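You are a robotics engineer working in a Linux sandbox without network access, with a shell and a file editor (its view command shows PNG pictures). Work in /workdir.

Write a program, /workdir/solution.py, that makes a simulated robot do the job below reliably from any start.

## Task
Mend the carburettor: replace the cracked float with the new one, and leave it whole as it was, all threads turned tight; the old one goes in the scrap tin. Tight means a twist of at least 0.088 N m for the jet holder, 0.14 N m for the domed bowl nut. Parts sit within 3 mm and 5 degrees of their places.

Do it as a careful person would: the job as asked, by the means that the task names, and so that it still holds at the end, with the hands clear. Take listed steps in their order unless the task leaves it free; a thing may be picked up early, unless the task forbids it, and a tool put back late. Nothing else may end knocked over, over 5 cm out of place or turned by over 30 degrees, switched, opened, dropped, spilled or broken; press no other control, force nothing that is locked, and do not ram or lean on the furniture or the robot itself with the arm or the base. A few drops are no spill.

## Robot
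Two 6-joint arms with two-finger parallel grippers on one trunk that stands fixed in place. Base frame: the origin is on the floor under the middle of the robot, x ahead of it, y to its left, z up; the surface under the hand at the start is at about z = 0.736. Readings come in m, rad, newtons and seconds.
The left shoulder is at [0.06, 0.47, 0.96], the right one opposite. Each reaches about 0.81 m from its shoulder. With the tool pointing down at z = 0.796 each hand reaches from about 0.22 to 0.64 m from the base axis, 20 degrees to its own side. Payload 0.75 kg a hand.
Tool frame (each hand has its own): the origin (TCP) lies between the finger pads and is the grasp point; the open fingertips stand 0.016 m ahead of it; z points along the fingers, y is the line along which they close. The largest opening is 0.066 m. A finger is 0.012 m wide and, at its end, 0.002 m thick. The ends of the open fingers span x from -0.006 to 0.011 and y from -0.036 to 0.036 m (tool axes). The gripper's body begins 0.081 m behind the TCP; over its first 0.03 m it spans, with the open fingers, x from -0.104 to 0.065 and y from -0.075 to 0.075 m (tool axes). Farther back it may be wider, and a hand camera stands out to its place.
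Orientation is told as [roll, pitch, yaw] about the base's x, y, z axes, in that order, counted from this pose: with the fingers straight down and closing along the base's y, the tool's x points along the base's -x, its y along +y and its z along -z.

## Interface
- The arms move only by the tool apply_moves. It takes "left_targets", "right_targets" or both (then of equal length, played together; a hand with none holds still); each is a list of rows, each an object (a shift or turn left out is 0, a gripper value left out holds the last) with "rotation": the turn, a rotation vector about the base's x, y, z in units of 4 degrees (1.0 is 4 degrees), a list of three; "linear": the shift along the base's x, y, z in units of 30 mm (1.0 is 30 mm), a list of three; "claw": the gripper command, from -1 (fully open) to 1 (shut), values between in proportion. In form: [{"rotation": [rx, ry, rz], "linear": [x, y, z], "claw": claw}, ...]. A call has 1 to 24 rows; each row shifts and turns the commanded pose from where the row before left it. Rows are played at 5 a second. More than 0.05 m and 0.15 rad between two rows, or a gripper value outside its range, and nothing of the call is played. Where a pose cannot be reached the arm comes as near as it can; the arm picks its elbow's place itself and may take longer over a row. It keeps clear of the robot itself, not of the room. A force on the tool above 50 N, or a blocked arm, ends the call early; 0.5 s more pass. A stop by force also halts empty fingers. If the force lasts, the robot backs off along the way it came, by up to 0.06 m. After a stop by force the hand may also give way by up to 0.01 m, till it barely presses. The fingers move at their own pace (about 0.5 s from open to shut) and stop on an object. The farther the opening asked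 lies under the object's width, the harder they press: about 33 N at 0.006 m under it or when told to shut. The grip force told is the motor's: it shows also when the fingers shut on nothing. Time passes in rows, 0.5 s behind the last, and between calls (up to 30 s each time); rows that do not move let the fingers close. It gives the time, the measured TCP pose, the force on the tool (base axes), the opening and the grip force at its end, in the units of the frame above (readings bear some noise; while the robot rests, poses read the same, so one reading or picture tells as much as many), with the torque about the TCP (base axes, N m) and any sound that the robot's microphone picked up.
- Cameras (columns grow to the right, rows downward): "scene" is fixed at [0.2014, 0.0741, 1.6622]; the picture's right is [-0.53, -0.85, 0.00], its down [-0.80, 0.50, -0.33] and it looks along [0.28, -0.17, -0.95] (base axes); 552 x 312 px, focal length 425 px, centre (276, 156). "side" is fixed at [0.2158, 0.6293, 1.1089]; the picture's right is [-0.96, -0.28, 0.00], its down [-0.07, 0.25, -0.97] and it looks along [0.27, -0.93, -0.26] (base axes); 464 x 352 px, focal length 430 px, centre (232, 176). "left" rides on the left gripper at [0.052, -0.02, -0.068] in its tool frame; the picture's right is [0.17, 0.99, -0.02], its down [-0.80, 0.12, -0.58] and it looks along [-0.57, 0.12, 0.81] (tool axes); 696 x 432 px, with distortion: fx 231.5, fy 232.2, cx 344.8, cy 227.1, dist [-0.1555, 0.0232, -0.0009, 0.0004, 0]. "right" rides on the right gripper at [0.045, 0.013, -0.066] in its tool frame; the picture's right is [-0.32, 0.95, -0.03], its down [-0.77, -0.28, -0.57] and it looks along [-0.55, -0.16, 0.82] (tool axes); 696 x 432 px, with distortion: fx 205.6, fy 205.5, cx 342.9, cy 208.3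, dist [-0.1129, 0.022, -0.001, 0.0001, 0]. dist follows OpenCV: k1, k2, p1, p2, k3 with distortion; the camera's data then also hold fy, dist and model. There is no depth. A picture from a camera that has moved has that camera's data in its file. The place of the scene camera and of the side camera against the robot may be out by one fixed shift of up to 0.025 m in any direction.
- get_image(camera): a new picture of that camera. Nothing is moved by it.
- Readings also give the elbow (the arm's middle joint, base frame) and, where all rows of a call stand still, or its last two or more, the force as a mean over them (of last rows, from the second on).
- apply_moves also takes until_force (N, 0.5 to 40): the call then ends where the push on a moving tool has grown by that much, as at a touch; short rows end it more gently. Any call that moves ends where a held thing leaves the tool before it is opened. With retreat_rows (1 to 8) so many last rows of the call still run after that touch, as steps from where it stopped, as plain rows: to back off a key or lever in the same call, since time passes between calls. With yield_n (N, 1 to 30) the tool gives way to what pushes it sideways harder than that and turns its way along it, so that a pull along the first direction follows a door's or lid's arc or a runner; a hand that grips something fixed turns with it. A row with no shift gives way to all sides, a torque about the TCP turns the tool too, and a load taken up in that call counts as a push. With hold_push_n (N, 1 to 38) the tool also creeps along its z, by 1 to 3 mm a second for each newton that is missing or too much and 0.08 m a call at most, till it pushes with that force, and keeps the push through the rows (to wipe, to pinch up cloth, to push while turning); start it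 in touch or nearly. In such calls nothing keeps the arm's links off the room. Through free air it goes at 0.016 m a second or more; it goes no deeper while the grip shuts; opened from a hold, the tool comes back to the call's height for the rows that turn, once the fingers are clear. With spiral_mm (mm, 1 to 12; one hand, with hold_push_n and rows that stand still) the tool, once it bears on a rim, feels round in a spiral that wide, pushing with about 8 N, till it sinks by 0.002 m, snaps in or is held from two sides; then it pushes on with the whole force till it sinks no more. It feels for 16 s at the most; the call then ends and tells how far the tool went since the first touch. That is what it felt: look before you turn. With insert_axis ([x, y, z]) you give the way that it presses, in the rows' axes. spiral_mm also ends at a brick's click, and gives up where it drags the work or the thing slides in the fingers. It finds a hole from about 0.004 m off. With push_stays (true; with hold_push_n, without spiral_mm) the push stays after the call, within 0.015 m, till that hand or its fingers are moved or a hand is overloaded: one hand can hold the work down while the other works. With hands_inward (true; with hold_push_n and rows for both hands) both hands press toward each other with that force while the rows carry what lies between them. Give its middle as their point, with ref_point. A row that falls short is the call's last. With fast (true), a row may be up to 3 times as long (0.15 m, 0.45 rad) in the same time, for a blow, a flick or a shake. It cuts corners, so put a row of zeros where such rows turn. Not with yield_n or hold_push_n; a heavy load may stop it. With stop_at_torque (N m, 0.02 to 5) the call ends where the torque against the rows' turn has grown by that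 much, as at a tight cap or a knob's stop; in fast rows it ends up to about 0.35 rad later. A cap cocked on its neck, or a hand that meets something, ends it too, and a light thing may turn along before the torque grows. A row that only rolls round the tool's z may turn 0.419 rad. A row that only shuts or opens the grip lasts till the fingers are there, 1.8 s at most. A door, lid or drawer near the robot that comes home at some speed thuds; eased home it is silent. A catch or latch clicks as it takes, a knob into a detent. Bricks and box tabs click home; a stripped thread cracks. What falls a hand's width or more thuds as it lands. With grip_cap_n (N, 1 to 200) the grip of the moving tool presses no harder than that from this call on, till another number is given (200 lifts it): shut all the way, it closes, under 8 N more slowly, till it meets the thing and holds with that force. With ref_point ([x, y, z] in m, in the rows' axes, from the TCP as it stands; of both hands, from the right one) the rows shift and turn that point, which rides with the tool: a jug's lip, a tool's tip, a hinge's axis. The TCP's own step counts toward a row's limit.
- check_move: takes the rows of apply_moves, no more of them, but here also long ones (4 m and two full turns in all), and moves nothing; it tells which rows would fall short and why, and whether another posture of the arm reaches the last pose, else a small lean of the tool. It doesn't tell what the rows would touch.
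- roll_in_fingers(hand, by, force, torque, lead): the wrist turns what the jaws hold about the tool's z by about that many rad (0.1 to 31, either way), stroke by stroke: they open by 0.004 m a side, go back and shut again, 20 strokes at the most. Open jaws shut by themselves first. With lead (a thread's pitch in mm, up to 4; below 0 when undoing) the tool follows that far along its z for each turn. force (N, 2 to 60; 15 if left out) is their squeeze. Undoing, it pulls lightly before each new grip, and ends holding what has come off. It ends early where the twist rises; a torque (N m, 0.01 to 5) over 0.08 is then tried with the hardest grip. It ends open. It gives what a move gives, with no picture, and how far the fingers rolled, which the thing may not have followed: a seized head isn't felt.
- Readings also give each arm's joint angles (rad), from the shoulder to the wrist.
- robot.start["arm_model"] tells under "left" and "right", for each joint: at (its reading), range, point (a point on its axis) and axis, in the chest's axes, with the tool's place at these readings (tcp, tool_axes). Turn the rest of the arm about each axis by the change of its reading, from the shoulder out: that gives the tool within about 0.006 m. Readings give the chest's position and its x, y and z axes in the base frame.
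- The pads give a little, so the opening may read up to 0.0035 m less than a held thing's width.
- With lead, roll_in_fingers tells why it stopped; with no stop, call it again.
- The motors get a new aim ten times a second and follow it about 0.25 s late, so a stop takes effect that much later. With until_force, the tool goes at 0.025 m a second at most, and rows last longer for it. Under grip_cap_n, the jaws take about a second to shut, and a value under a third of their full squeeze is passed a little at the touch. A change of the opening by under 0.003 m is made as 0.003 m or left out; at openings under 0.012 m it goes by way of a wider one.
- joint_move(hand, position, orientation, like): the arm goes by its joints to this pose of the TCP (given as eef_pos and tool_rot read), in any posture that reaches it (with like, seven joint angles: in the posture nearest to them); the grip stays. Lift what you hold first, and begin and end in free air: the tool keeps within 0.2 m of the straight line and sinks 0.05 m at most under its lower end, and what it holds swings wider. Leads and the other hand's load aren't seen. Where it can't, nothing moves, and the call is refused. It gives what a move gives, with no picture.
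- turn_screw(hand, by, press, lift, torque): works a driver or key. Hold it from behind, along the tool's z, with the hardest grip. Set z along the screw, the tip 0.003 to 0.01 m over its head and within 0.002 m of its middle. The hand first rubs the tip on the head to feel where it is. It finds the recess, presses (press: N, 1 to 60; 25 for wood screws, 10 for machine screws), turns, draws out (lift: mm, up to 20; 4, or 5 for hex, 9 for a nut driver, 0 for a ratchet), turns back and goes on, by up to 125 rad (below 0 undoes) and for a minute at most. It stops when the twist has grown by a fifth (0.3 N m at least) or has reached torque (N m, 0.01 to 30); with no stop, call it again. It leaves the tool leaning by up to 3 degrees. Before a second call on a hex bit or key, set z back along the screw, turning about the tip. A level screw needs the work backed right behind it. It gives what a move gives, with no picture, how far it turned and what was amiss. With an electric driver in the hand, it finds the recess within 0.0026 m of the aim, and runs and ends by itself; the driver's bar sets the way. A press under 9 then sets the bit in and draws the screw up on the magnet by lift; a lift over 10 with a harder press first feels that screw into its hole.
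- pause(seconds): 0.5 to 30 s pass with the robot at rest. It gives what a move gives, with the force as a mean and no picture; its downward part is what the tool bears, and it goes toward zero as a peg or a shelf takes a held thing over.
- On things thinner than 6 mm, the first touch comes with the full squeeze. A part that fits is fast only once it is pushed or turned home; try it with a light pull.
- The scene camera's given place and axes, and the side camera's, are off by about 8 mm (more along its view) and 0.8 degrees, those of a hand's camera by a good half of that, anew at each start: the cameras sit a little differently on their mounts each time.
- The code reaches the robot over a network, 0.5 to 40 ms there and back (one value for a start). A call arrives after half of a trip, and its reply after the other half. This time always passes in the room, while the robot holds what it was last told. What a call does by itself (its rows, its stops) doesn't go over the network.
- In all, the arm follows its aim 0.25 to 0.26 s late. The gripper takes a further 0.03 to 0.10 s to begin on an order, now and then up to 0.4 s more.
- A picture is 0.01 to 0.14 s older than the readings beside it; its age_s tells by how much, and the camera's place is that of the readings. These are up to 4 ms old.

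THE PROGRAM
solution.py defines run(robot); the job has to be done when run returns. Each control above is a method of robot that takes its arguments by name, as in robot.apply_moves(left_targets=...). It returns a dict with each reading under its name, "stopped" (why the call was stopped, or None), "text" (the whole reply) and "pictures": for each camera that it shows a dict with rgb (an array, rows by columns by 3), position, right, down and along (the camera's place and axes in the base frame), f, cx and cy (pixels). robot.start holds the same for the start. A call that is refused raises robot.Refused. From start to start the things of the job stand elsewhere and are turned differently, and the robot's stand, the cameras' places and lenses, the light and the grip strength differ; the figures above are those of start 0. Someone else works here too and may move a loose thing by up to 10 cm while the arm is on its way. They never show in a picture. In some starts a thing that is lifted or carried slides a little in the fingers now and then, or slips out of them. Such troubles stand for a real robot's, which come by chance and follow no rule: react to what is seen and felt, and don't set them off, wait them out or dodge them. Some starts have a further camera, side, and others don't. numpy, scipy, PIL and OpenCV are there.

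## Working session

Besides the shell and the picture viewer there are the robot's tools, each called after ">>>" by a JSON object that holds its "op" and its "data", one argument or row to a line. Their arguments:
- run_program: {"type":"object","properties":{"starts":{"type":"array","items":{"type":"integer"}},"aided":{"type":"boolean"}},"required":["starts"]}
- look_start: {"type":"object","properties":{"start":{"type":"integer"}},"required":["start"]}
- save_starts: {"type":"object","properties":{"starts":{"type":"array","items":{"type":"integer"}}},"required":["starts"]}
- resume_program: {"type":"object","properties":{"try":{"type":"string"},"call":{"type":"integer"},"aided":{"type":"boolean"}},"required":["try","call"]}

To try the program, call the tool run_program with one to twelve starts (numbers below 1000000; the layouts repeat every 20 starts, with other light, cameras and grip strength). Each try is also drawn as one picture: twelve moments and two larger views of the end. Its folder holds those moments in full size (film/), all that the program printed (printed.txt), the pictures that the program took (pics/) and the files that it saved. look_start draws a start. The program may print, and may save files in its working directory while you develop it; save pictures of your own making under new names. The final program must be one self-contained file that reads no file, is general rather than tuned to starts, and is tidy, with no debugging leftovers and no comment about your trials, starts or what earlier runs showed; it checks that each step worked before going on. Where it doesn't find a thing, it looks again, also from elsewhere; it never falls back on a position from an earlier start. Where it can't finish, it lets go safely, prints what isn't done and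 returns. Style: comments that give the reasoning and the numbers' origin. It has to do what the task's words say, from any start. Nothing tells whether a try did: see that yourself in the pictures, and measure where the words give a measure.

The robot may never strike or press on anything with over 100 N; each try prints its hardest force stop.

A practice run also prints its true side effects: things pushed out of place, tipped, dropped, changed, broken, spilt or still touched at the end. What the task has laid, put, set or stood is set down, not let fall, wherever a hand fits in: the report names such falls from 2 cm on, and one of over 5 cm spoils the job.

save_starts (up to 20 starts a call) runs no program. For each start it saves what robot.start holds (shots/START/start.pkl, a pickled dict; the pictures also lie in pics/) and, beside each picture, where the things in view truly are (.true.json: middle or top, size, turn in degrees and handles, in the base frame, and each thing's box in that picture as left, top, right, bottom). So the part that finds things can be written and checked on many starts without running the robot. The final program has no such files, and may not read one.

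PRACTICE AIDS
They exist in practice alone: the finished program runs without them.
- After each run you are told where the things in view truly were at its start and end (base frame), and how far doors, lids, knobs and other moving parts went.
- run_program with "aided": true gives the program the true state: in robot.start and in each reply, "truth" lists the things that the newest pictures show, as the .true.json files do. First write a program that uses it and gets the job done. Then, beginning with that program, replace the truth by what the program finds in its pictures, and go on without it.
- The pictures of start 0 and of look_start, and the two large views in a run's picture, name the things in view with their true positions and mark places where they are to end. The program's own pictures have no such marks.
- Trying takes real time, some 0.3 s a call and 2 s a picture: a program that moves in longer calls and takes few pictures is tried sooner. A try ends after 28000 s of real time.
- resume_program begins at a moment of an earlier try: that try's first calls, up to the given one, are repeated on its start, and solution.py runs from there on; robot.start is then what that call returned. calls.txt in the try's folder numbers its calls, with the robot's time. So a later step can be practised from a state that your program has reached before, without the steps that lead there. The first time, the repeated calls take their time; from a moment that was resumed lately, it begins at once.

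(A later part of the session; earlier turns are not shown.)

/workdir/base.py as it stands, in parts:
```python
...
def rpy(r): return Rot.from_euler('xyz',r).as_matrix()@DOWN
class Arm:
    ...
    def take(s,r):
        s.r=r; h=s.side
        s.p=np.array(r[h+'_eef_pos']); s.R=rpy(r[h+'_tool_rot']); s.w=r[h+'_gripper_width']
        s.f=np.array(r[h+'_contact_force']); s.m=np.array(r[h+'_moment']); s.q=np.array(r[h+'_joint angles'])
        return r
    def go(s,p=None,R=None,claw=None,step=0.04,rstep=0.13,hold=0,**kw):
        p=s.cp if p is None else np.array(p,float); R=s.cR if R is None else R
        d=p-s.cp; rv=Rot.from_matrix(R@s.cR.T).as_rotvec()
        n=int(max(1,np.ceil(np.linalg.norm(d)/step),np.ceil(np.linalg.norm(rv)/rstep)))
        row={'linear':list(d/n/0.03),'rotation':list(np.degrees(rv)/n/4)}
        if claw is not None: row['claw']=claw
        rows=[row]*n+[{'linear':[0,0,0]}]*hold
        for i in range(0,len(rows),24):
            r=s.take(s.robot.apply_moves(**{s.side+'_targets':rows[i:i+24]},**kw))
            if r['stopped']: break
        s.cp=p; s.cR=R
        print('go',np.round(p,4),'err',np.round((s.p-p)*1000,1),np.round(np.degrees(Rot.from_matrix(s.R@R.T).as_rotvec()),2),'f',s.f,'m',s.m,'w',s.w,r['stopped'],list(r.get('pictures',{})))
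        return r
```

>>> {"op": "run_program", "data": {
  "starts": [0],
  "aided": true
}}

```text
start 0: the program ran to its end; ended at 14 s after 19 calls; force stops 0; side effects: none; picture: runs/002_start0/film.png
truly, at the start (base frame, m): carburettor body middle [0.418, -0.059, 0.809], turned -107.0 degrees; float middle [0.272, -0.254, 0.752], turned -121.0 degrees; float bowl middle [0.418, -0.059, 0.846], turned -107.0 degrees; red fibre washer middle [0.418, -0.059, 0.872], turned -107.0 degrees; domed bowl nut middle [0.418, -0.059, 0.881], turned -107.0 degrees; scrap tin top [0.491, 0.059, 0.74], turned -85.0 degrees; scrap tin middle [0.491, 0.059, 0.749], turned -85.0 degrees; carburettor parts board middle [0.321, -0.283, 0.744], turned -104.0 degrees
truly, at the end (base frame, m): carburettor body middle [0.418, -0.059, 0.809], turned -107.0 degrees; float middle [0.272, -0.254, 0.752], turned -121.0 degrees; float bowl middle [0.418, -0.059, 0.846], turned -107.0 degrees; red fibre washer middle [0.418, -0.059, 0.872], turned -107.0 degrees; domed bowl nut middle [0.418, -0.059, 0.881], turned -106.0 degrees; scrap tin top [0.491, 0.059, 0.74], turned -85.0 degrees; carburettor parts board middle [0.321, -0.283, 0.744], turned -104.0 degrees; scrap tin middle [0.491, 0.059, 0.749], turned -85.0 degrees; carburettor leaflet middle [0.729, -0.12, 0.868], turned -101.0 degrees
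e': [0.321, -0.283, 0.744], 'size': [0.218, 0.169, 0.016], 'yaw': -104.0, 'tilt': 0, 'foot_top_z': [0.736, 0.752]}]
go [0.3  0.35 1.05] err [ 1.  -3.8  6.8] [-0.4   0.17 -0.11] f [ 3.6 -1.8  1.2] m [-0.08 -0.09  0.06] w 0.0659 None []
clock: 2.0
left_eef_pos: [0.301, 0.3462, 1.0568]
left_tool_rot: [0.002, 0.012, -0.004]
left_contact_force: [3.6, -1.8, 1.2]
left_moment: [-0.08, -0.09, 0.06]
left_gripper_width: 0.0659
left_grip_force: 0.0
left_joint angles: [0.471, -0.283, 0.0, 1.881, 0.005, 1.555, 0.468]
left_elbow: [0.0359, 0.4818, 1.2649]
right_eef_pos: [0.3461, -0.2354, 1.0531]
right_tool_rot: [-0.011, 0.009, 0.0]
right_contact_force: [0.5, 0.9, 0.8]
right_moment: [-0.04, 0.08, -0.03]
right_gripper_width: 0.0659
right_grip_force: 0.1
right_joint angles: [0.688, 0.044, 0.0, 1.541, -0.002, 1.571, 0.686]
right_elbow: [0.1159, -0.4241, 1.257]
left joints allow a turn about the tool's z of: [3.491, -2.443]
chest position: [-0.0, 0.0001, 0.9601]
chest axes: [[1.0, 0.0, 0.0], [0.0, 1.0, 0.0], [0.0, 0.0, 1.0]]
dict_keys(['stopped', 'text', 'clock', 'left_eef_pos', 'left_tool_rot', 'left_contact_force', 'left_moment', 'left_gripper_width', 'left_grip_force', 'left_joint angles', 'left_elbow', 'right_eef_pos', 'right_tool_rot', 'right_contact_force', 'right_moment', 'right_gripper_width', 'right_grip_force', 'right_joint angles', 'right_elbow', "left joints allow a turn about the tool's z of", 'chest position', 'chest axes', 'truth', 'pictures'])
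go [ 0.56 -0.2   0.93] err [-7.3  0.2 -3.2] [-0.    0.57  0.11] f [-4.7 -4.5 -0.6] m [-0.01  0.14 -0.08] w 0.0659 None []
taken dict_keys(['stopped', 'text', 'taken', 'truth', 'pictures'])
go [ 0.62 -0.2   0.93] err [ -1.3  -4.2 -14.4] [-0.36  1.37 -0.16] f [ 4.3  2.7 -0.2] m [-0.02  0.06 -0.09] w 0.0659 None []
go [ 0.62 -0.1   0.93] err [-2.7 -4.9 -3.7] [0.09 0.25 0.41] f [-5.  -3.8  0.5] m [ 0.02 -0.08  0.08] w 0.0659 None []
go [ 0.418 -0.059  0.95 ] err [ 1.4 -3.8 -3. ] [ 0.   -0.8   0.11] f [-6.2 -5.5 -1. ] m [ 0.05 -0.09  0.01] w 0.0659 None []
go [ 0.418 -0.059  0.915] err [ 0.3 -3.6  1.6] [ 0.   -0.52  0.  ] f [2.2 1.9 1.9] m [-0.07  0.06  0.01] w 0.0659 None []
go [ 0.33 -0.27  0.93] err [-2.4 -0.8 -3.7] [-0.52  0.52  0.  ] f [2.8 3.1 0.5] m [-0.08  0.1  -0.01] w 0.0659 None []
go [ 0.33 -0.27  0.82] err [-1.4 -1.9  6.9] [ 0.52 -0.8   0.  ] f [0.9 1.5 1.7] m [-0.09  0.09  0.04] w 0.0659 None []
go [ 0.33 -0.27  0.82] err [-2.9 -2.5  3.8] [ 0.52 -0.52 -0.11] f [-1.1 -2.   0.7] m [ 0.09 -0.1  -0.03] w 0.0 None []
```

```bash
cd /workdir/runs/002_start0; ls . pics film; cat calls.txt | cut -c1-200
```

```text
.:
calls.txt
film
film.png
log.pkl
pics
printed.txt
solution.py

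film:
00_0s.png
01_0s.png
02_5s.png
03_5s.png
04_5s.png
05_5s.png
06_10s.png
07_10s.png
08_10s.png
09_10s.png
10_14s.png
11_14s.png

pics:
000_left.json
000_left.png
000_right.json
000_right.png
000_scene.json
000_scene.png
000_side.json
000_side.png
003_right.json
003_right.png
006_right.json
006_right.png
008_right.json
008_right.png
010_right.json
010_right.png
012_right.json
012_right.png
013_side.json
013_side.png
014_scene.json
014_scene.png
016_right.json
016_right.png
018_right.json
018_right.png
020_right.json
020_right.png
1 2.0 s apply_moves
2 3.9 s apply_moves
3 3.9 s get_image
4 5.5 s apply_moves
5 5.5 s get_image
6 6.7 s apply_moves
7 6.7 s get_image
8 8.8 s apply_moves
9 8.8 s get_image
10 9.6 s apply_moves
11 9.6 s get_image
12 9.7 s get_image
13 9.7 s get_image
14 11.4 s apply_moves
15 11.5 s get_image
16 12.6 s apply_moves
17 12.7 s get_image
18 13.8 s apply_moves
19 13.8 s get_image
```

View /workdir/runs/002_start0/film.png

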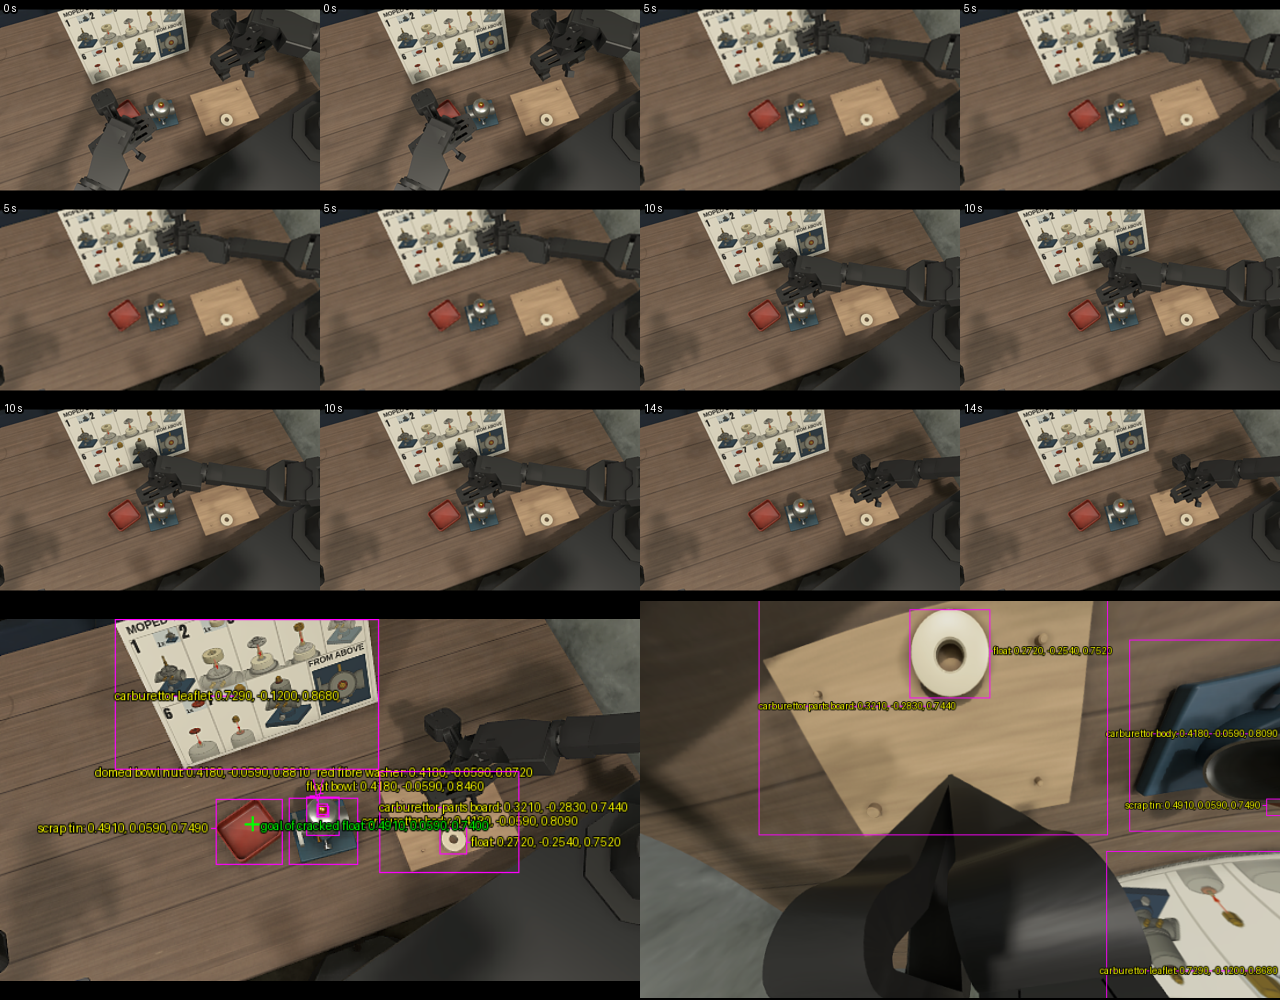

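```bash
cd /workdir; cat > mont.py <<'E'
import sys,cv2,numpy as np
# usage: mont.py out cols scale files...   (file may be name:x0,y0,x1,y1 ; suffix ! rotates 180)
out=sys.argv[1]; cols=int(sys.argv[2]); sc=float(sys.argv[3]); ims=[]
for f in sys.argv[4:]:
    rot=f.endswith('!'); f=f.rstrip('!')
    n,*c=f.split(':'); im=cv2.imread(n)
    if c:
        x0,y0,x1,y1=map(int,c[0].split(',')); im=im[y0:y1,x0:x1]
    if rot: im=im[::-1,::-1]
    im=cv2.resize(im,None,fx=sc,fy=sc,interpolation=cv2.INTER_CUBIC if sc>1 else cv2.INTER_AREA)
    cv2.putText(im,n.split('/')[-1][:-4],(3,12),0,0.45,(0,255,255),1); ims.append(im)
H=max(i.shape[0] for i in ims); W=max(i.shape[1] for i in ims)
rows=(len(ims)+cols-1)//cols; M=np.zeros((rows*H,cols*W,3),np.uint8)
for k,i in enumerate(ims): M[k//cols*H:k//cols*H+i.shape[0],k%cols*W:k%cols*W+i.shape[1]]=i
cv2.imwrite(out,M)
E
P=runs/002_start0/pics; python3 mont.py pics/a.png 1 2 $P/006_right.png! $P/008_right.png! ; python3 mont.py pics/b.png 2 1.3 $P/010_right.png $P/012_right.png $P/016_right.png $P/018_right.png $P/013_side.png
```

```text
(no output)
```

View /workdir/pics/a.png

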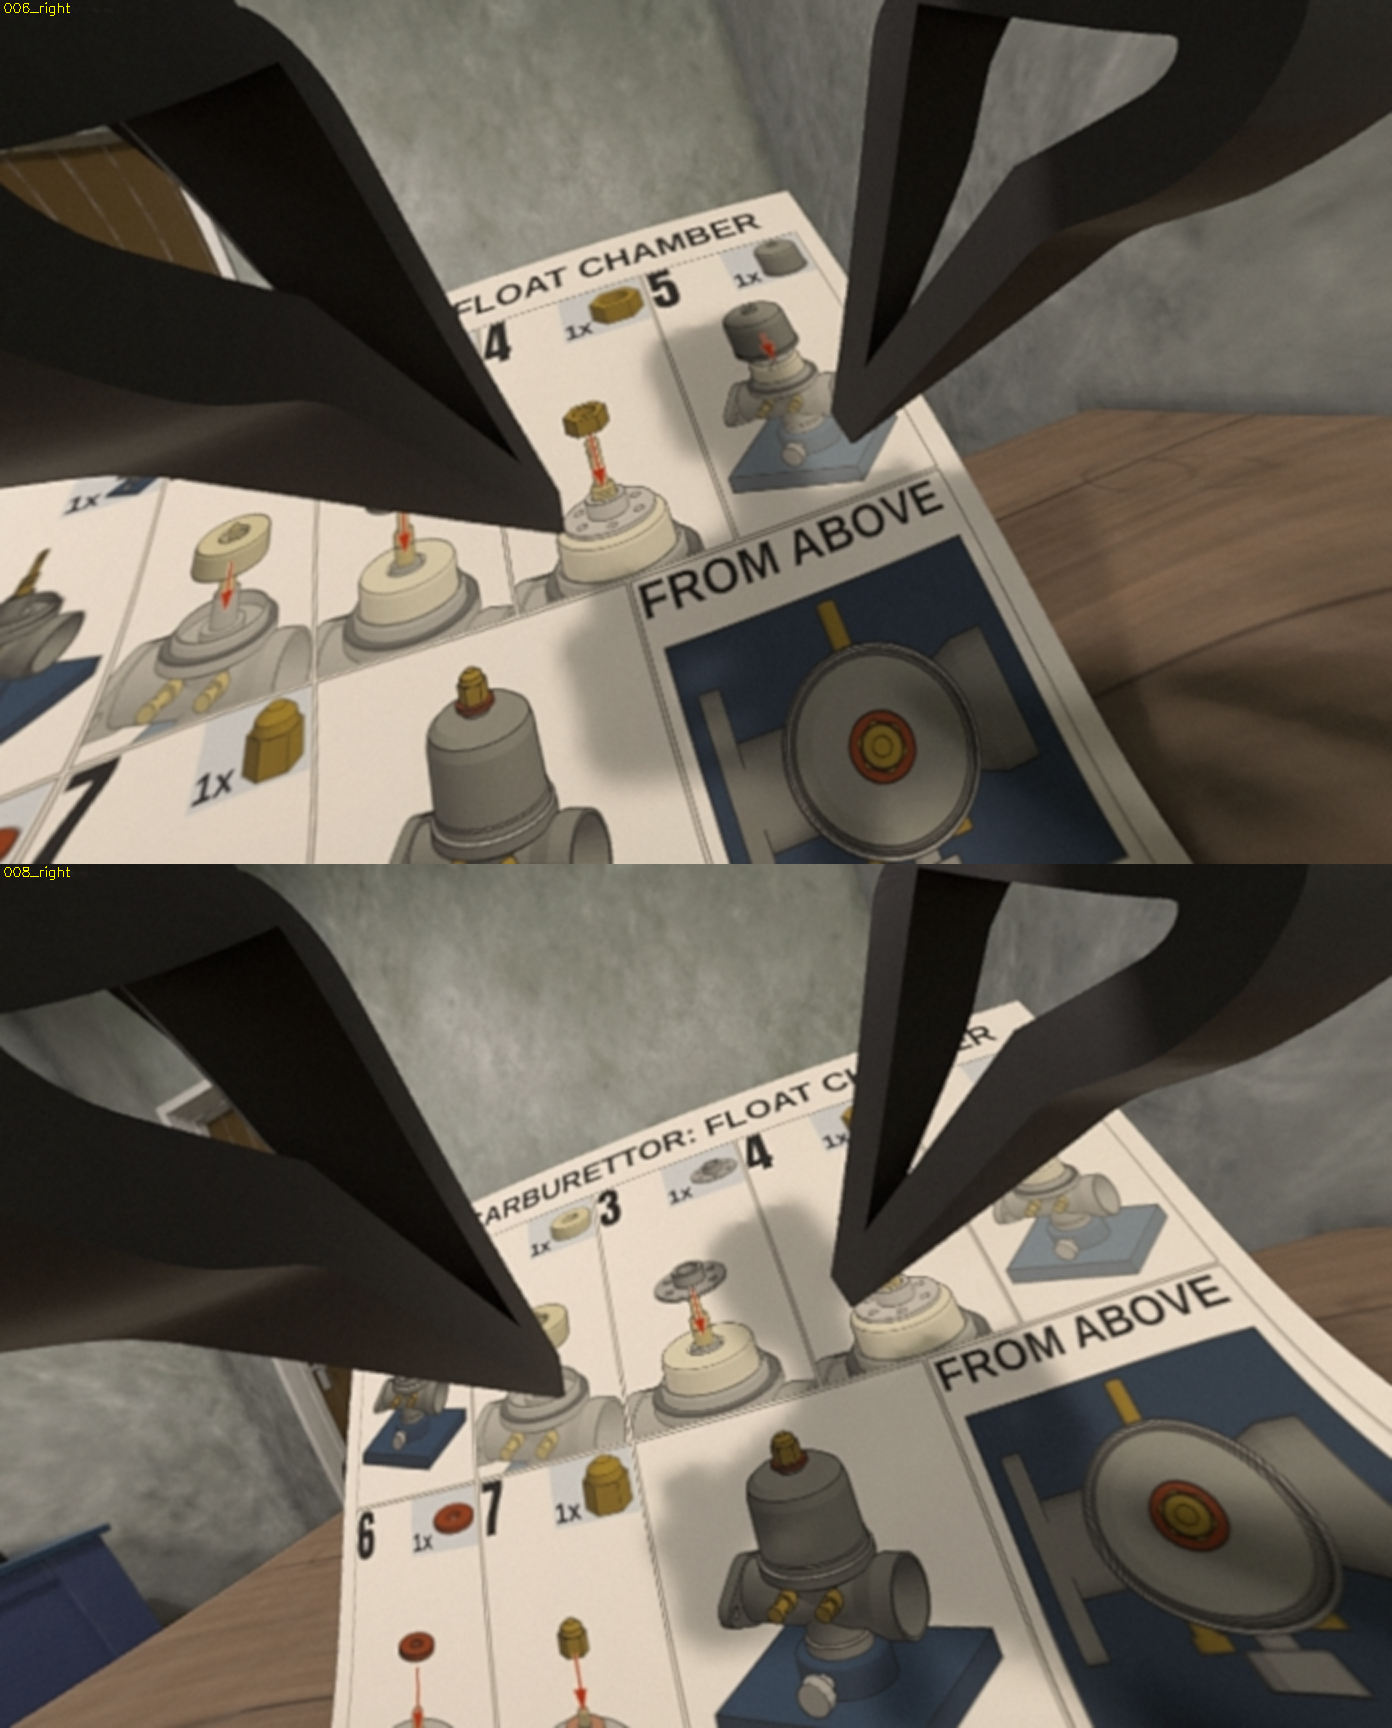

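View /workdir/pics/b.png

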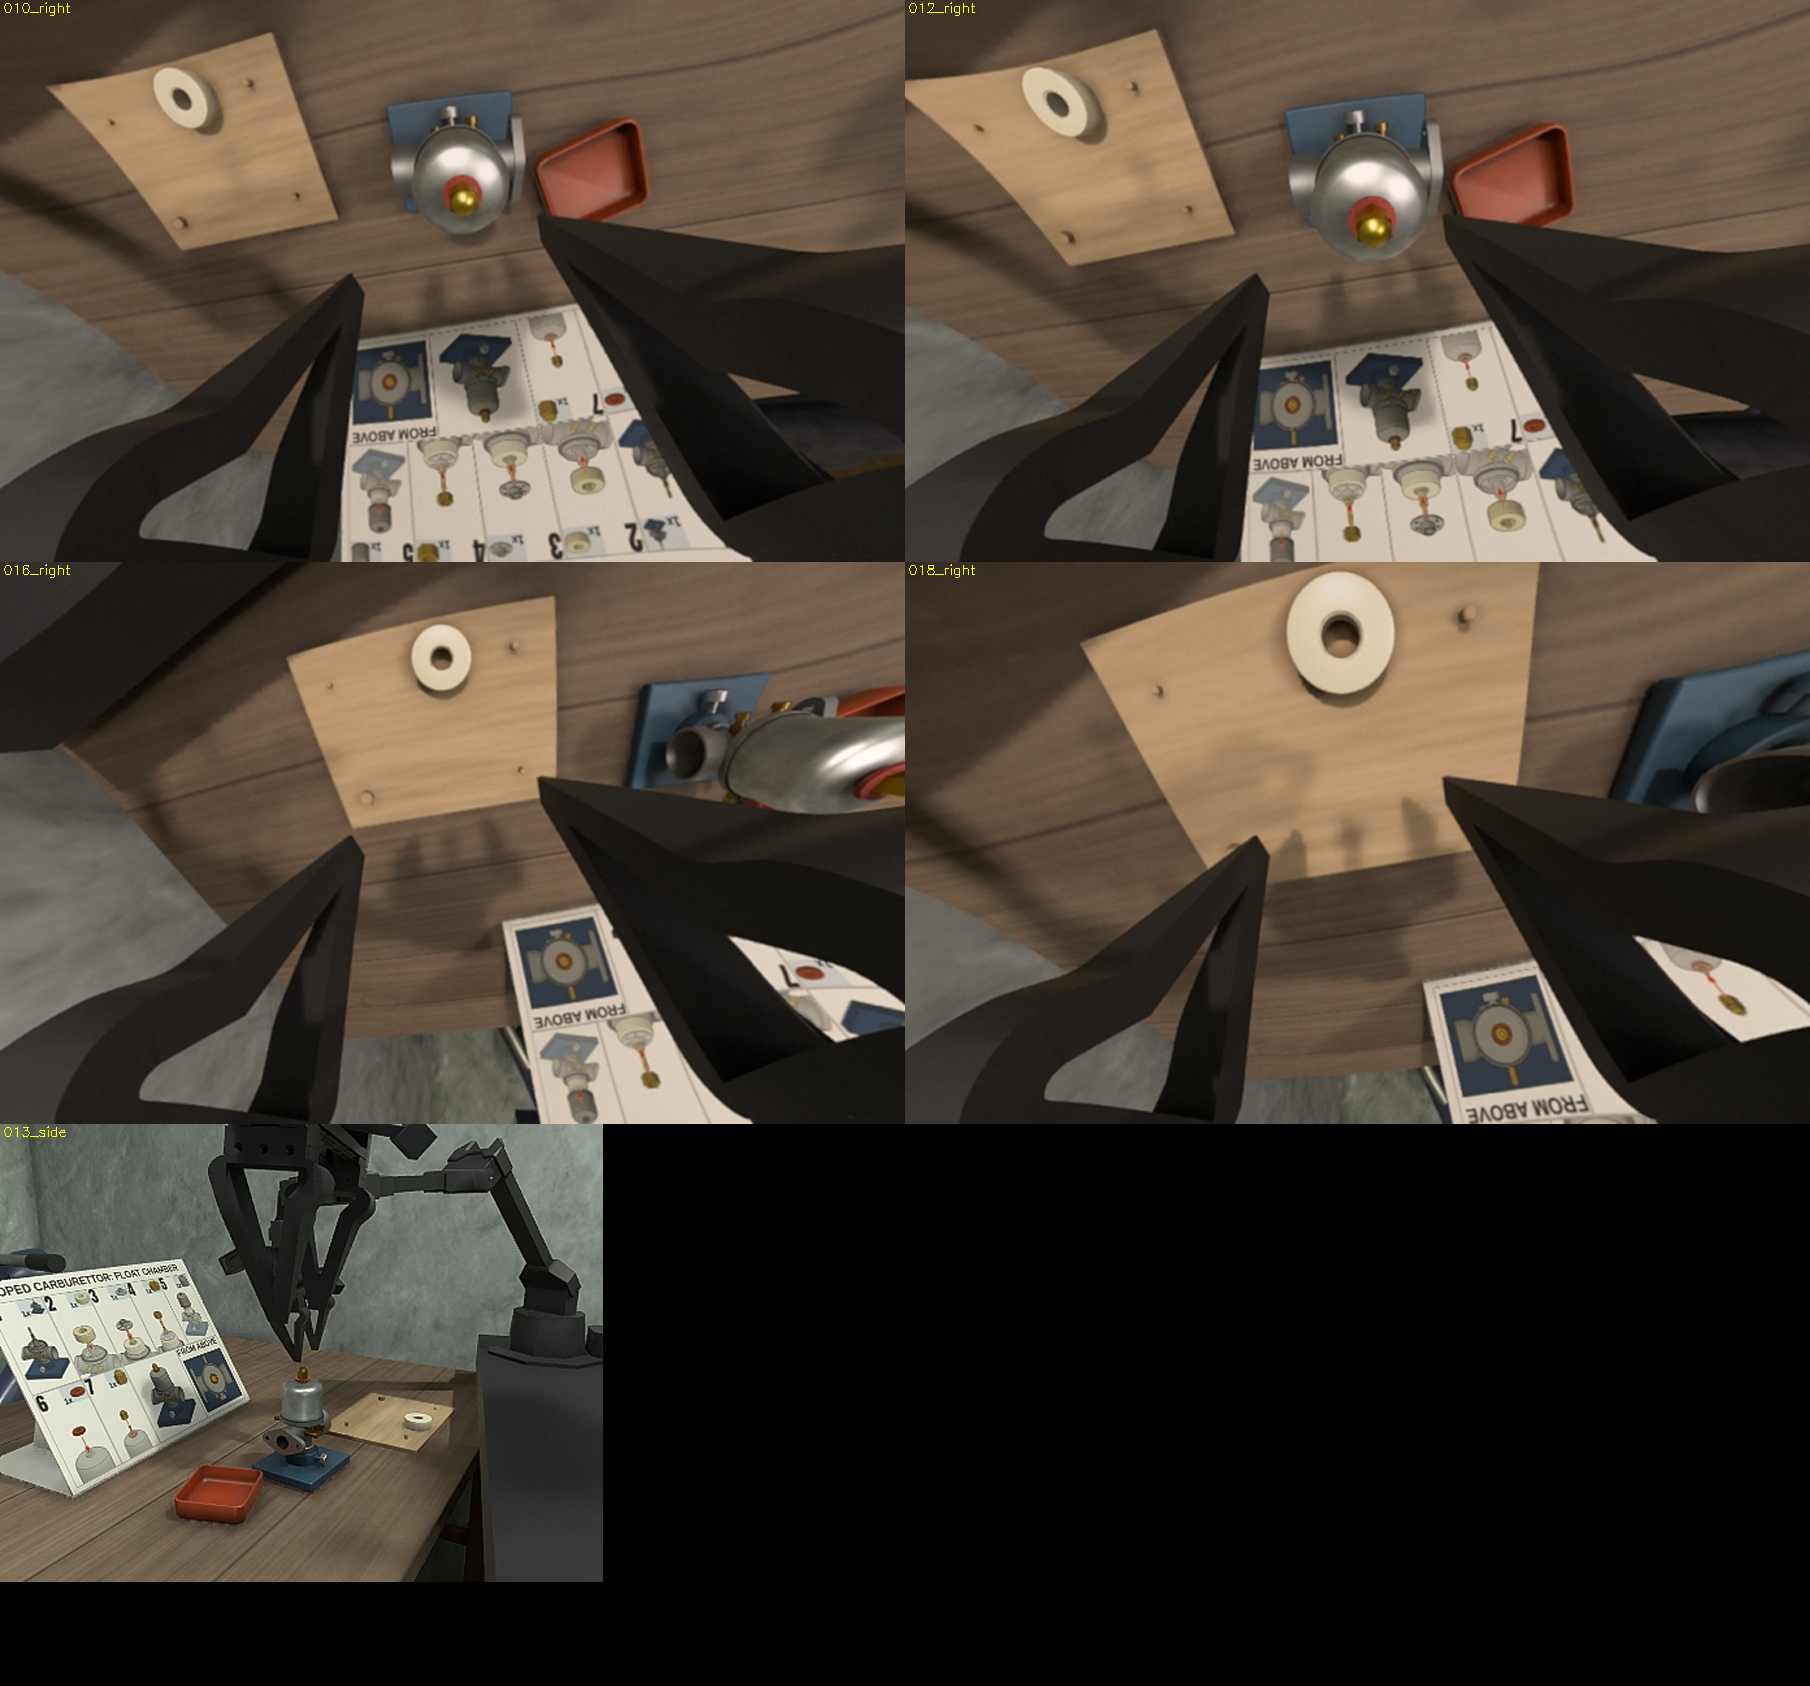

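```bash
cd /workdir; cat >> base.py <<'E'
class Kin:
    def __init__(s,start,side):
        m=start['arm_model'][side]; k=[0,1,3,4,5,6]
        s.at=np.array(m['at'])[k]; s.pt=np.array(m['point'])[k]; ax=np.array(m['axis'])[k]; s.ax=ax/np.linalg.norm(ax,axis=1)[:,None]
        s.c=np.array(start['chest position']); s.tcp=np.array(m['tcp']); s.R0=Rot.from_matrix(np.array(m['tool_axes']).T).as_matrix()
    def fk(s,q,jac=False):
        R=np.eye(3); t=s.c.copy(); A=[];P=[]
        for a,p,d in zip(s.ax,s.pt,q-s.at):
            A.append(R@a); P.append(R@p+t)
            Rj=cv2.Rodrigues(a*d)[0]; t=t+R@(p-Rj@p); R=R@Rj
        p=R@s.tcp+t; R=R@s.R0
        if not jac: return p,R
        A=np.array(A); return p,R,np.vstack([np.cross(A,p-np.array(P)).T,A.T])
    def ik(s,p,R,q):
        q=np.array(q,float)
        if len(q)==7: q=q[[0,1,3,4,5,6]]
        for _ in range(30):
            p1,R1,J=s.fk(q,True); e=np.r_[p-p1,cv2.Rodrigues(R@R1.T)[0].ravel()]
            if np.abs(e).max()<1e-7: break
            d=np.linalg.solve(J.T@J+1e-6*np.eye(6),J.T@e); q=q+d*min(1,0.4/np.abs(d).max())
        return q
E
cat base.py > solution.py; cat >> solution.py <<'E'
def run(robot):
    A=Arm(robot,'right'); L=Arm(robot,'left'); K=Kin(robot.start,'right')
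    L.go([0.3,0.35,1.05])
    import io,contextlib
    def rep(tag):
        qc=K.ik(A.cp,A.cR,A.q); qm=K.ik(A.p,A.R,A.q)
        print(tag,'t%.1f'%A.r['clock'],'cmd',np.round((qc-q0)*1000,1),'e',np.round((qm-qc)*1000,1),'dp',np.round((A.p-A.cp)*1000,1),A.f)
    def go(*a,**k):
        with contextlib.redirect_stdout(io.StringIO()): A.go(*a,**k)
    go([0.40,-0.06,0.96],rpy([0,0,0])); q0=K.ik(A.cp,A.cR,A.q); print(q0)
    rep('arr')
    for s in (0.5,0.5,1,2,5):
        A.take(robot.pause(seconds=s)); rep('pause')
    for i in range(3): go(); rep('zero')
    for ax in (0,2):
        for sg in (1,-1):
            for i in range(8):
                d=np.zeros(3); d[ax]=sg*0.0015
                go(A.cp+d); rep('ax%d %+d'%(ax,sg))
    A.take(robot.pause(seconds=3)); rep('pause')
E
```

```text
(no output)
```

>>> {"op": "run_program", "data": {
  "starts": [0]
}}

```text
start 0: the program ran to its end; ended at 45 s after 43 calls; force stops 0; side effects: none; picture: runs/003_start0/film.png
truly, at the start (base frame, m): carburettor body middle [0.418, -0.059, 0.809], turned -107.0 degrees; float middle [0.272, -0.254, 0.752], turned -121.0 degrees; float bowl middle [0.418, -0.059, 0.846], turned -107.0 degrees; red fibre washer middle [0.418, -0.059, 0.872], turned -107.0 degrees; domed bowl nut middle [0.418, -0.059, 0.881], turned -107.0 degrees; scrap tin top [0.491, 0.059, 0.74], turned -85.0 degrees; scrap tin middle [0.491, 0.059, 0.749], turned -85.0 degrees; carburettor parts board middle [0.321, -0.283, 0.744], turned -104.0 degrees
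truly, at the end (base frame, m): carburettor body middle [0.418, -0.059, 0.809], turned -107.0 degrees; float middle [0.272, -0.254, 0.752], turned -121.0 degrees; float bowl middle [0.418, -0.059, 0.846], turned -107.0 degrees; red fibre washer middle [0.418, -0.059, 0.872], turned -107.0 degrees; domed bowl nut middle [0.418, -0.059, 0.881], turned -107.0 degrees; scrap tin top [0.491, 0.059, 0.74], turned -85.0 degrees; scrap tin middle [0.491, 0.059, 0.749], turned -85.0 degrees; carburettor parts board middle [0.321, -0.283, 0.744], turned -104.0 degrees; carburettor leaflet middle [0.729, -0.12, 0.868], turned -101.0 degrees
 1.3  -2.8 -15.5] [6.1 6.9 1.9]
ax0 -1 t28.7 cmd [-2.2  4.9 -8.7 -0.   3.8 -2.2] e [ -5.3  24.4  18.   -1.1 -13.3  -5.5] dp [  1.5  -2.9 -18.4] [6.3 6.8 2. ]
ax0 -1 t29.5 cmd [ 0.  0. -0.  0.  0.  0.] e [ -4.6  24.3  18.1  -1.6 -12.4  -4.8] dp [  1.2  -2.9 -18.3] [5.7 6.4 1. ]
ax2 +1 t30.2 cmd [ 0.   0.  -5.1 -0.   5.   0. ] e [ -2.9  25.6  19.6  -1.6 -15.3  -5.1] dp [  0.7  -2.1 -19.5] [ 3.5  4.  -0.6]
ax2 +1 t30.9 cmd [  0.    0.1 -10.2  -0.   10.1   0. ] e [ -2.9  25.5  24.8  -1.5 -19.   -5.1] dp [  0.5  -2.3 -21. ] [ 0.   1.2 -1.9]
ax2 +1 t31.7 cmd [  0.    0.3 -15.5  -0.   15.2   0. ] e [ -2.9  23.3  34.5  -1.8 -22.9  -3.1] dp [ -0.2  -3.2 -22.7] [ 0.1 -0.5 -2.4]
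ax2 +1 t32.4 cmd [  0.    0.4 -20.7  -0.   20.3   0. ] e [ -2.8  25.4  31.5  -1.6 -19.1  -3.2] dp [ -0.3  -3.2 -22.9] [-1.2 -0.6 -2.4]
ax2 +1 t33.1 cmd [  0.    0.6 -26.1  -0.   25.5   0. ] e [ -3.1  25.1  35.1  -1.6 -22.4  -3.4] dp [ -0.2  -3.3 -23.8] [-0.3 -0.2 -2.2]
ax2 +1 t33.9 cmd [  0.    0.9 -31.6   0.   30.7   0. ] e [ -2.6  24.6  33.9  -1.6 -20.7  -2.9] dp [ -0.4  -3.1 -23.2] [ 0.1 -1.1 -2.9]
ax2 +1 t34.6 cmd [ -0.    1.2 -37.1   0.   35.9   0. ] e [ -2.9  22.4  39.9  -1.6 -24.5  -3.3] dp [ -0.5  -3.5 -23.8] [ 0.9 -0.4 -3.2]
ax2 +1 t35.4 cmd [ -0.    1.5 -42.7   0.   41.2   0. ] e [ -2.8  22.8  31.3  -2.1 -22.   -5.1] dp [  0.4  -2.5 -21.5] [-0.9 -1.2 -2.1]
ax2 -1 t36.1 cmd [  0.    1.2 -37.1   0.   35.9   0. ] e [ -2.7  23.6  24.7  -2.1 -16.1  -4.9] dp [  0.4  -2.4 -19.9] [ 0.4  0.5 -2.1]
ax2 -1 t36.8 cmd [  0.    0.9 -31.6   0.   30.7   0. ] e [ -2.1  23.3  20.2  -1.5 -12.1  -4.4] dp [  0.1  -2.1 -18.4] [3.2 3.4 0.5]
ax2 -1 t37.6 cmd [  0.    0.6 -26.1  -0.   25.5   0. ] e [ -2.4  24.9  15.5  -1.  -11.2  -4.6] dp [  0.6  -1.6 -17.9] [5.7 6.7 1. ]
ax2 -1 t38.3 cmd [  0.    0.4 -20.7  -0.   20.3   0. ] e [-1.9 25.3 11.1 -2.5 -8.5 -4.1] dp [  0.8  -1.4 -16.8] [6.7 7.  2.1]
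ax2 -1 t39.0 cmd [  0.    0.3 -15.5  -0.   15.2   0. ] e [-2.  25.2 12.3 -2.5 -9.6 -4.2] dp [  0.8  -1.5 -17.1] [5.8 7.8 1. ]
ax2 -1 t39.8 cmd [  0.    0.1 -10.2  -0.   10.1   0. ] e [ -2.4  23.7  16.7  -1.  -11.2  -4.6] dp [  0.3  -1.9 -17.6] [6.7 8.1 1.3]
ax2 -1 t40.5 cmd [ 0.   0.  -5.1 -0.   5.   0. ] e [ -1.7  24.6  16.5  -2.2 -10.3  -3.9] dp [  0.1  -2.  -18. ] [7.4 8.1 1.8]
ax2 -1 t41.3 cmd [ 0.  0. -0.  0.  0.  0.] e [ -2.   22.8  15.6  -2.5 -10.5  -4.2] dp [  0.4  -2.  -16.8] [5.7 7.5 2. ]
pause t44.8 cmd [ 0.  0. -0.  0.  0.  0.] e [ -2.   22.8  15.6  -2.5 -10.5  -4.2] dp [  0.4  -2.  -16.8] [6.3 7.4 1.5]
```

```bash
cd /workdir; cat $(ls -d runs/* | tail -1)/printed.txt | tr -s ' '
```

```text
go [0.3 0.35 1.05] err [ 1. -3.8 6.8] [-0.4 0.17 -0.11] f [ 3.6 -1.8 1.2] m [-0.08 -0.09 0.06] w 0.0659 None []
[8.78180132e-01 6.68114911e-01 8.99159237e-01 5.56907361e-04
 1.57473366e+00 8.77452689e-01]
arr t3.7 cmd [0. 0. 0. 0. 0. 0.] e [ -3.1 -15.1 36. -1.5 -22.2 -5.1] dp [-0.3 -3.4 -2.8] [-4.2 -7.5 -2.2]
pause t4.7 cmd [ 0. 0. -0. 0. 0. 0.] e [ -3.2 -10.9 28.4 -1.8 -21.6 -5.2] dp [ 0.7 -2.4 -2.7] [-5. -6.4 -2.1]
pause t5.8 cmd [ 0. 0. -0. 0. 0. 0.] e [ -3.2 -10.9 28.4 -1.8 -21.6 -5.2] dp [ 0.7 -2.4 -2.7] [-4.6 -6.2 -2.6]
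pause t7.3 cmd [ 0. 0. -0. 0. 0. 0.] e [ -3.2 -10.9 28.4 -1.8 -21.6 -5.2] dp [ 0.7 -2.4 -2.7] [-5.6 -6.6 -1.6]
pause t9.8 cmd [ 0. 0. -0. 0. 0. 0.] e [ -3.2 -10.9 28.4 -1.8 -21.6 -5.2] dp [ 0.7 -2.4 -2.7] [-4.8 -7.1 -0.9]
pause t15.3 cmd [ 0. 0. -0. 0. 0. 0.] e [ -3.2 -10.9 28.4 -1.8 -21.6 -5.2] dp [ 0.7 -2.4 -2.7] [-4.6 -7. -2.7]
zero t16.1 cmd [ 0. 0. -0. 0. 0. 0.] e [ -3.2 -10.9 28.4 -1.8 -21.6 -5.2] dp [ 0.7 -2.4 -2.7] [-4.8 -6.3 -3. ]
zero t16.8 cmd [ 0. 0. -0. 0. 0. 0.] e [ -3.2 -10.9 28.4 -1.8 -21.6 -5.2] dp [ 0.7 -2.4 -2.7] [-5. -6.4 -2. ]
zero t17.6 cmd [ 0. 0. -0. 0. 0. 0.] e [ -3.2 -10.9 28.4 -1.8 -21.6 -5.2] dp [ 0.7 -2.4 -2.7] [-5.7 -7. -2. ]
ax0 +1 t18.3 cmd [-2.2 4.9 -8.7 -0. 3.8 -2.2] e [ -1. -12.7 30.5 -1.8 -21.9 -3. ] dp [-0.4 -1.9 -2.4] [-5.4 -6.8 -2.3]
ax0 +1 t19.0 cmd [ -4.3 9.8 -17.4 -0. 7.6 -4.3] e [ 1.6 -14.7 34.2 -1.8 -23.5 -0.4] dp [-1.7 -1.3 -2.4] [-5.5 -6.7 -1.8]
ax0 +1 t19.8 cmd [ -6.5 14.8 -26.4 -0. 11.6 -6.5] e [ 3.3 -13.1 31. -3.1 -20.5 1.3] dp [-2.2 -0.8 -2.3] [-6.6 -6.1 -1.8]
ax0 +1 t20.6 cmd [ -8.6 19.9 -35.4 -0. 15.6 -8.6] e [ 2.4 -17.8 36.1 -1.8 -22.4 2.4] dp [-2.4 -1.4 -1.3] [-5.8 -7.9 -2.8]
ax0 +1 t21.3 cmd [-10.7 25. -44.6 -0. 19.6 -10.7] e [ 1.3 -16.8 35.1 -1.8 -22.4 1.3] dp [-1.8 -1.6 -1.5] [-6. -7.4 -1.9]
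ax0 +1 t22.1 cmd [-12.9 30.2 -54. -0. 23.8 -12.9] e [ 2.6 -16.8 34.7 -1.8 -22. 2.6] dp [-2.3 -1.1 -1.4] [-5.6 -7.6 -2.6]
ax0 +1 t22.8 cmd [-15. 35.5 -63.5 -0. 28. -15. ] e [ 1.2 -15.8 32.1 -1.7 -20.4 1.2] dp [-1.6 -1.4 -1.1] [-6.5 -6.3 -2.4]
ax0 +1 t23.6 cmd [-17.1 40.9 -73.2 -0. 32.3 -17.1] e [ 2. -15.9 31.9 -1.7 -20.1 1.9] dp [-1.9 -1.1 -1. ] [-6.6 -6.9 -3.6]
ax0 -1 t24.3 cmd [-15. 35.5 -63.5 -0. 28. -15. ] e [ -0.8 -10.3 21.8 -1.7 -15.6 -0.8] dp [-0.1 -1.3 -1. ] [-0.2 0.1 1.8]
ax0 -1 t25.0 cmd [-12.9 30.2 -54. -0. 23.8 -12.9] e [ -2.7 -3.6 17.2 -2. -11.3 -2.7] dp [ 0.7 -2. -3.2] [3. 3.2 1.3]
ax0 -1 t25.8 cmd [-10.7 25. -44.6 -0. 19.6 -10.7] e [ -5.6 2. 19.1 -0.8 -12.5 -5.6] dp [ 1.6 -3. -6.8] [3.8 4.2 1.6]
ax0 -1 t26.5 cmd [ -8.6 19.9 -35.4 -0. 15.6 -8.6] e [-5.3 8.8 12.9 -1.2 -9.6 -5.3] dp [ 1.9 -2.5 -8.6] [4.9 4.1 1.5]
ax0 -1 t27.2 cmd [ -6.5 14.8 -26.4 -0. 11.6 -6.5] e [-4.5 13.9 11.3 -3. -9.3 -4.6] dp [ 2. -2.3 -10.8] [4.6 5.8 1.6]
ax0 -1 t28.0 cmd [ -4.3 9.8 -17.4 -0. 7.6 -4.3] e [ -4.7 18. 19.8 -1.6 -14.2 -4.8] dp [ 1.3 -2.8 -15.5] [6.1 6.9 1.9]
ax0 -1 t28.7 cmd [-2.2 4.9 -8.7 -0. 3.8 -2.2] e [ -5.3 24.4 18. -1.1 -13.3 -5.5] dp [ 1.5 -2.9 -18.4] [6.3 6.8 2. ]
ax0 -1 t29.5 cmd [ 0. 0. -0. 0. 0. 0.] e [ -4.6 24.3 18.1 -1.6 -12.4 -4.8] dp [ 1.2 -2.9 -18.3] [5.7 6.4 1. ]
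ax2 +1 t30.2 cmd [ 0. 0. -5.1 -0. 5. 0. ] e [ -2.9 25.6 19.6 -1.6 -15.3 -5.1] dp [ 0.7 -2.1 -19.5] [ 3.5 4. -0.6]
ax2 +1 t30.9 cmd [ 0. 0.1 -10.2 -0. 10.1 0. ] e [ -2.9 25.5 24.8 -1.5 -19. -5.1] dp [ 0.5 -2.3 -21. ] [ 0. 1.2 -1.9]
ax2 +1 t31.7 cmd [ 0. 0.3 -15.5 -0. 15.2 0. ] e [ -2.9 23.3 34.5 -1.8 -22.9 -3.1] dp [ -0.2 -3.2 -22.7] [ 0.1 -0.5 -2.4]
ax2 +1 t32.4 cmd [ 0. 0.4 -20.7 -0. 20.3 0. ] e [ -2.8 25.4 31.5 -1.6 -19.1 -3.2] dp [ -0.3 -3.2 -22.9] [-1.2 -0.6 -2.4]
ax2 +1 t33.1 cmd [ 0. 0.6 -26.1 -0. 25.5 0. ] e [ -3.1 25.1 35.1 -1.6 -22.4 -3.4] dp [ -0.2 -3.3 -23.8] [-0.3 -0.2 -2.2]
ax2 +1 t33.9 cmd [ 0. 0.9 -31.6 0. 30.7 0. ] e [ -2.6 24.6 33.9 -1.6 -20.7 -2.9] dp [ -0.4 -3.1 -23.2] [ 0.1 -1.1 -2.9]
ax2 +1 t34.6 cmd [ -0. 1.2 -37.1 0. 35.9 0. ] e [ -2.9 22.4 39.9 -1.6 -24.5 -3.3] dp [ -0.5 -3.5 -23.8] [ 0.9 -0.4 -3.2]
ax2 +1 t35.4 cmd [ -0. 1.5 -42.7 0. 41.2 0. ] e [ -2.8 22.8 31.3 -2.1 -22. -5.1] dp [ 0.4 -2.5 -21.5] [-0.9 -1.2 -2.1]
ax2 -1 t36.1 cmd [ 0. 1.2 -37.1 0. 35.9 0. ] e [ -2.7 23.6 24.7 -2.1 -16.1 -4.9] dp [ 0.4 -2.4 -19.9] [ 0.4 0.5 -2.1]
ax2 -1 t36.8 cmd [ 0. 0.9 -31.6 0. 30.7 0. ] e [ -2.1 23.3 20.2 -1.5 -12.1 -4.4] dp [ 0.1 -2.1 -18.4] [3.2 3.4 0.5]
ax2 -1 t37.6 cmd [ 0. 0.6 -26.1 -0. 25.5 0. ] e [ -2.4 24.9 15.5 -1. -11.2 -4.6] dp [ 0.6 -1.6 -17.9] [5.7 6.7 1. ]
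ax2 -1 t38.3 cmd [ 0. 0.4 -20.7 -0. 20.3 0. ] e [-1.9 25.3 11.1 -2.5 -8.5 -4.1] dp [ 0.8 -1.4 -16.8] [6.7 7. 2.1]
ax2 -1 t39.0 cmd [ 0. 0.3 -15.5 -0. 15.2 0. ] e [-2. 25.2 12.3 -2.5 -9.6 -4.2] dp [ 0.8 -1.5 -17.1] [5.8 7.8 1. ]
ax2 -1 t39.8 cmd [ 0. 0.1 -10.2 -0. 10.1 0. ] e [ -2.4 23.7 16.7 -1. -11.2 -4.6] dp [ 0.3 -1.9 -17.6] [6.7 8.1 1.3]
ax2 -1 t40.5 cmd [ 0. 0. -5.1 -0. 5. 0. ] e [ -1.7 24.6 16.5 -2.2 -10.3 -3.9] dp [ 0.1 -2. -18. ] [7.4 8.1 1.8]
ax2 -1 t41.3 cmd [ 0. 0. -0. 0. 0. 0.] e [ -2. 22.8 15.6 -2.5 -10.5 -4.2] dp [ 0.4 -2. -16.8] [5.7 7.5 2. ]
pause t44.8 cmd [ 0. 0. -0. 0. 0. 0.] e [ -2. 22.8 15.6 -2.5 -10.5 -4.2] dp [ 0.4 -2. -16.8] [6.3 7.4 1.5]
```

```bash
cd /workdir; sed -i "s/^        print('go'/        if VERB: print('go'/; s/^DOWN=/VERB=False\nDOWN=/" base.py; cat base.py > solution.py; cat >> solution.py <<'E'
def run(robot):
    A=Arm(robot,'right'); L=Arm(robot,'left'); K=Kin(robot.start,'right')
    T={o['name']:o for o in robot.start['truth'] if 'centre' in o}
    c=np.array(T['domed bowl nut']['centre']); b=np.array(T['carburettor parts board']['centre'])
    L.go([0.25,0.42,1.05])
    log=[]
    def shot(p,r):
        A.go(p,rpy(r),hold=2)
        g=robot.get_image(camera='right'); log.append(dict(read=A.r,pic=g['pictures']['right'],truth=g['truth'],cp=A.cp,cR=A.cR))
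    rng=np.random.default_rng(0)
    for d in [(0,0,.12),(-.05,0,.12),(0,.05,.12),(.04,0,.12),(0,-.05,.12),(0,0,.08),(0,0,.055),(.015,0,.055),(0,0,.06),(-.015,0,.06),(0,0,.055)]:
        shot(c+d,[0,0,0])
    for y in (0.4,0.8,1.2,-0.4,-0.8): shot(c+[0,0,.08],[0,0,y])
    for r in [(.2,0,0),(-.2,0,0),(0,.2,0),(0,-.2,0)]: shot(c+[0,0,.08],r)
    m=(c+b)/2; m[2]=c[2]+.08
    shot(m,[0,0,0])
    for d in [(0,0,.22),(0,0,.15),(.04,-.04,.15),(-.04,-.04,.15),(0,0,.1),(0,-.03,.06),(.04,-.03,.06),(-.04,-.03,.07)]:
        shot(b+d,[0,0,0])
    shot(b+[0,0,.15],[0,0,0.6])
    pickle.dump(dict(start=robot.start,log=log),open('log.pkl','wb'))
E
```

```text
(no output)
```

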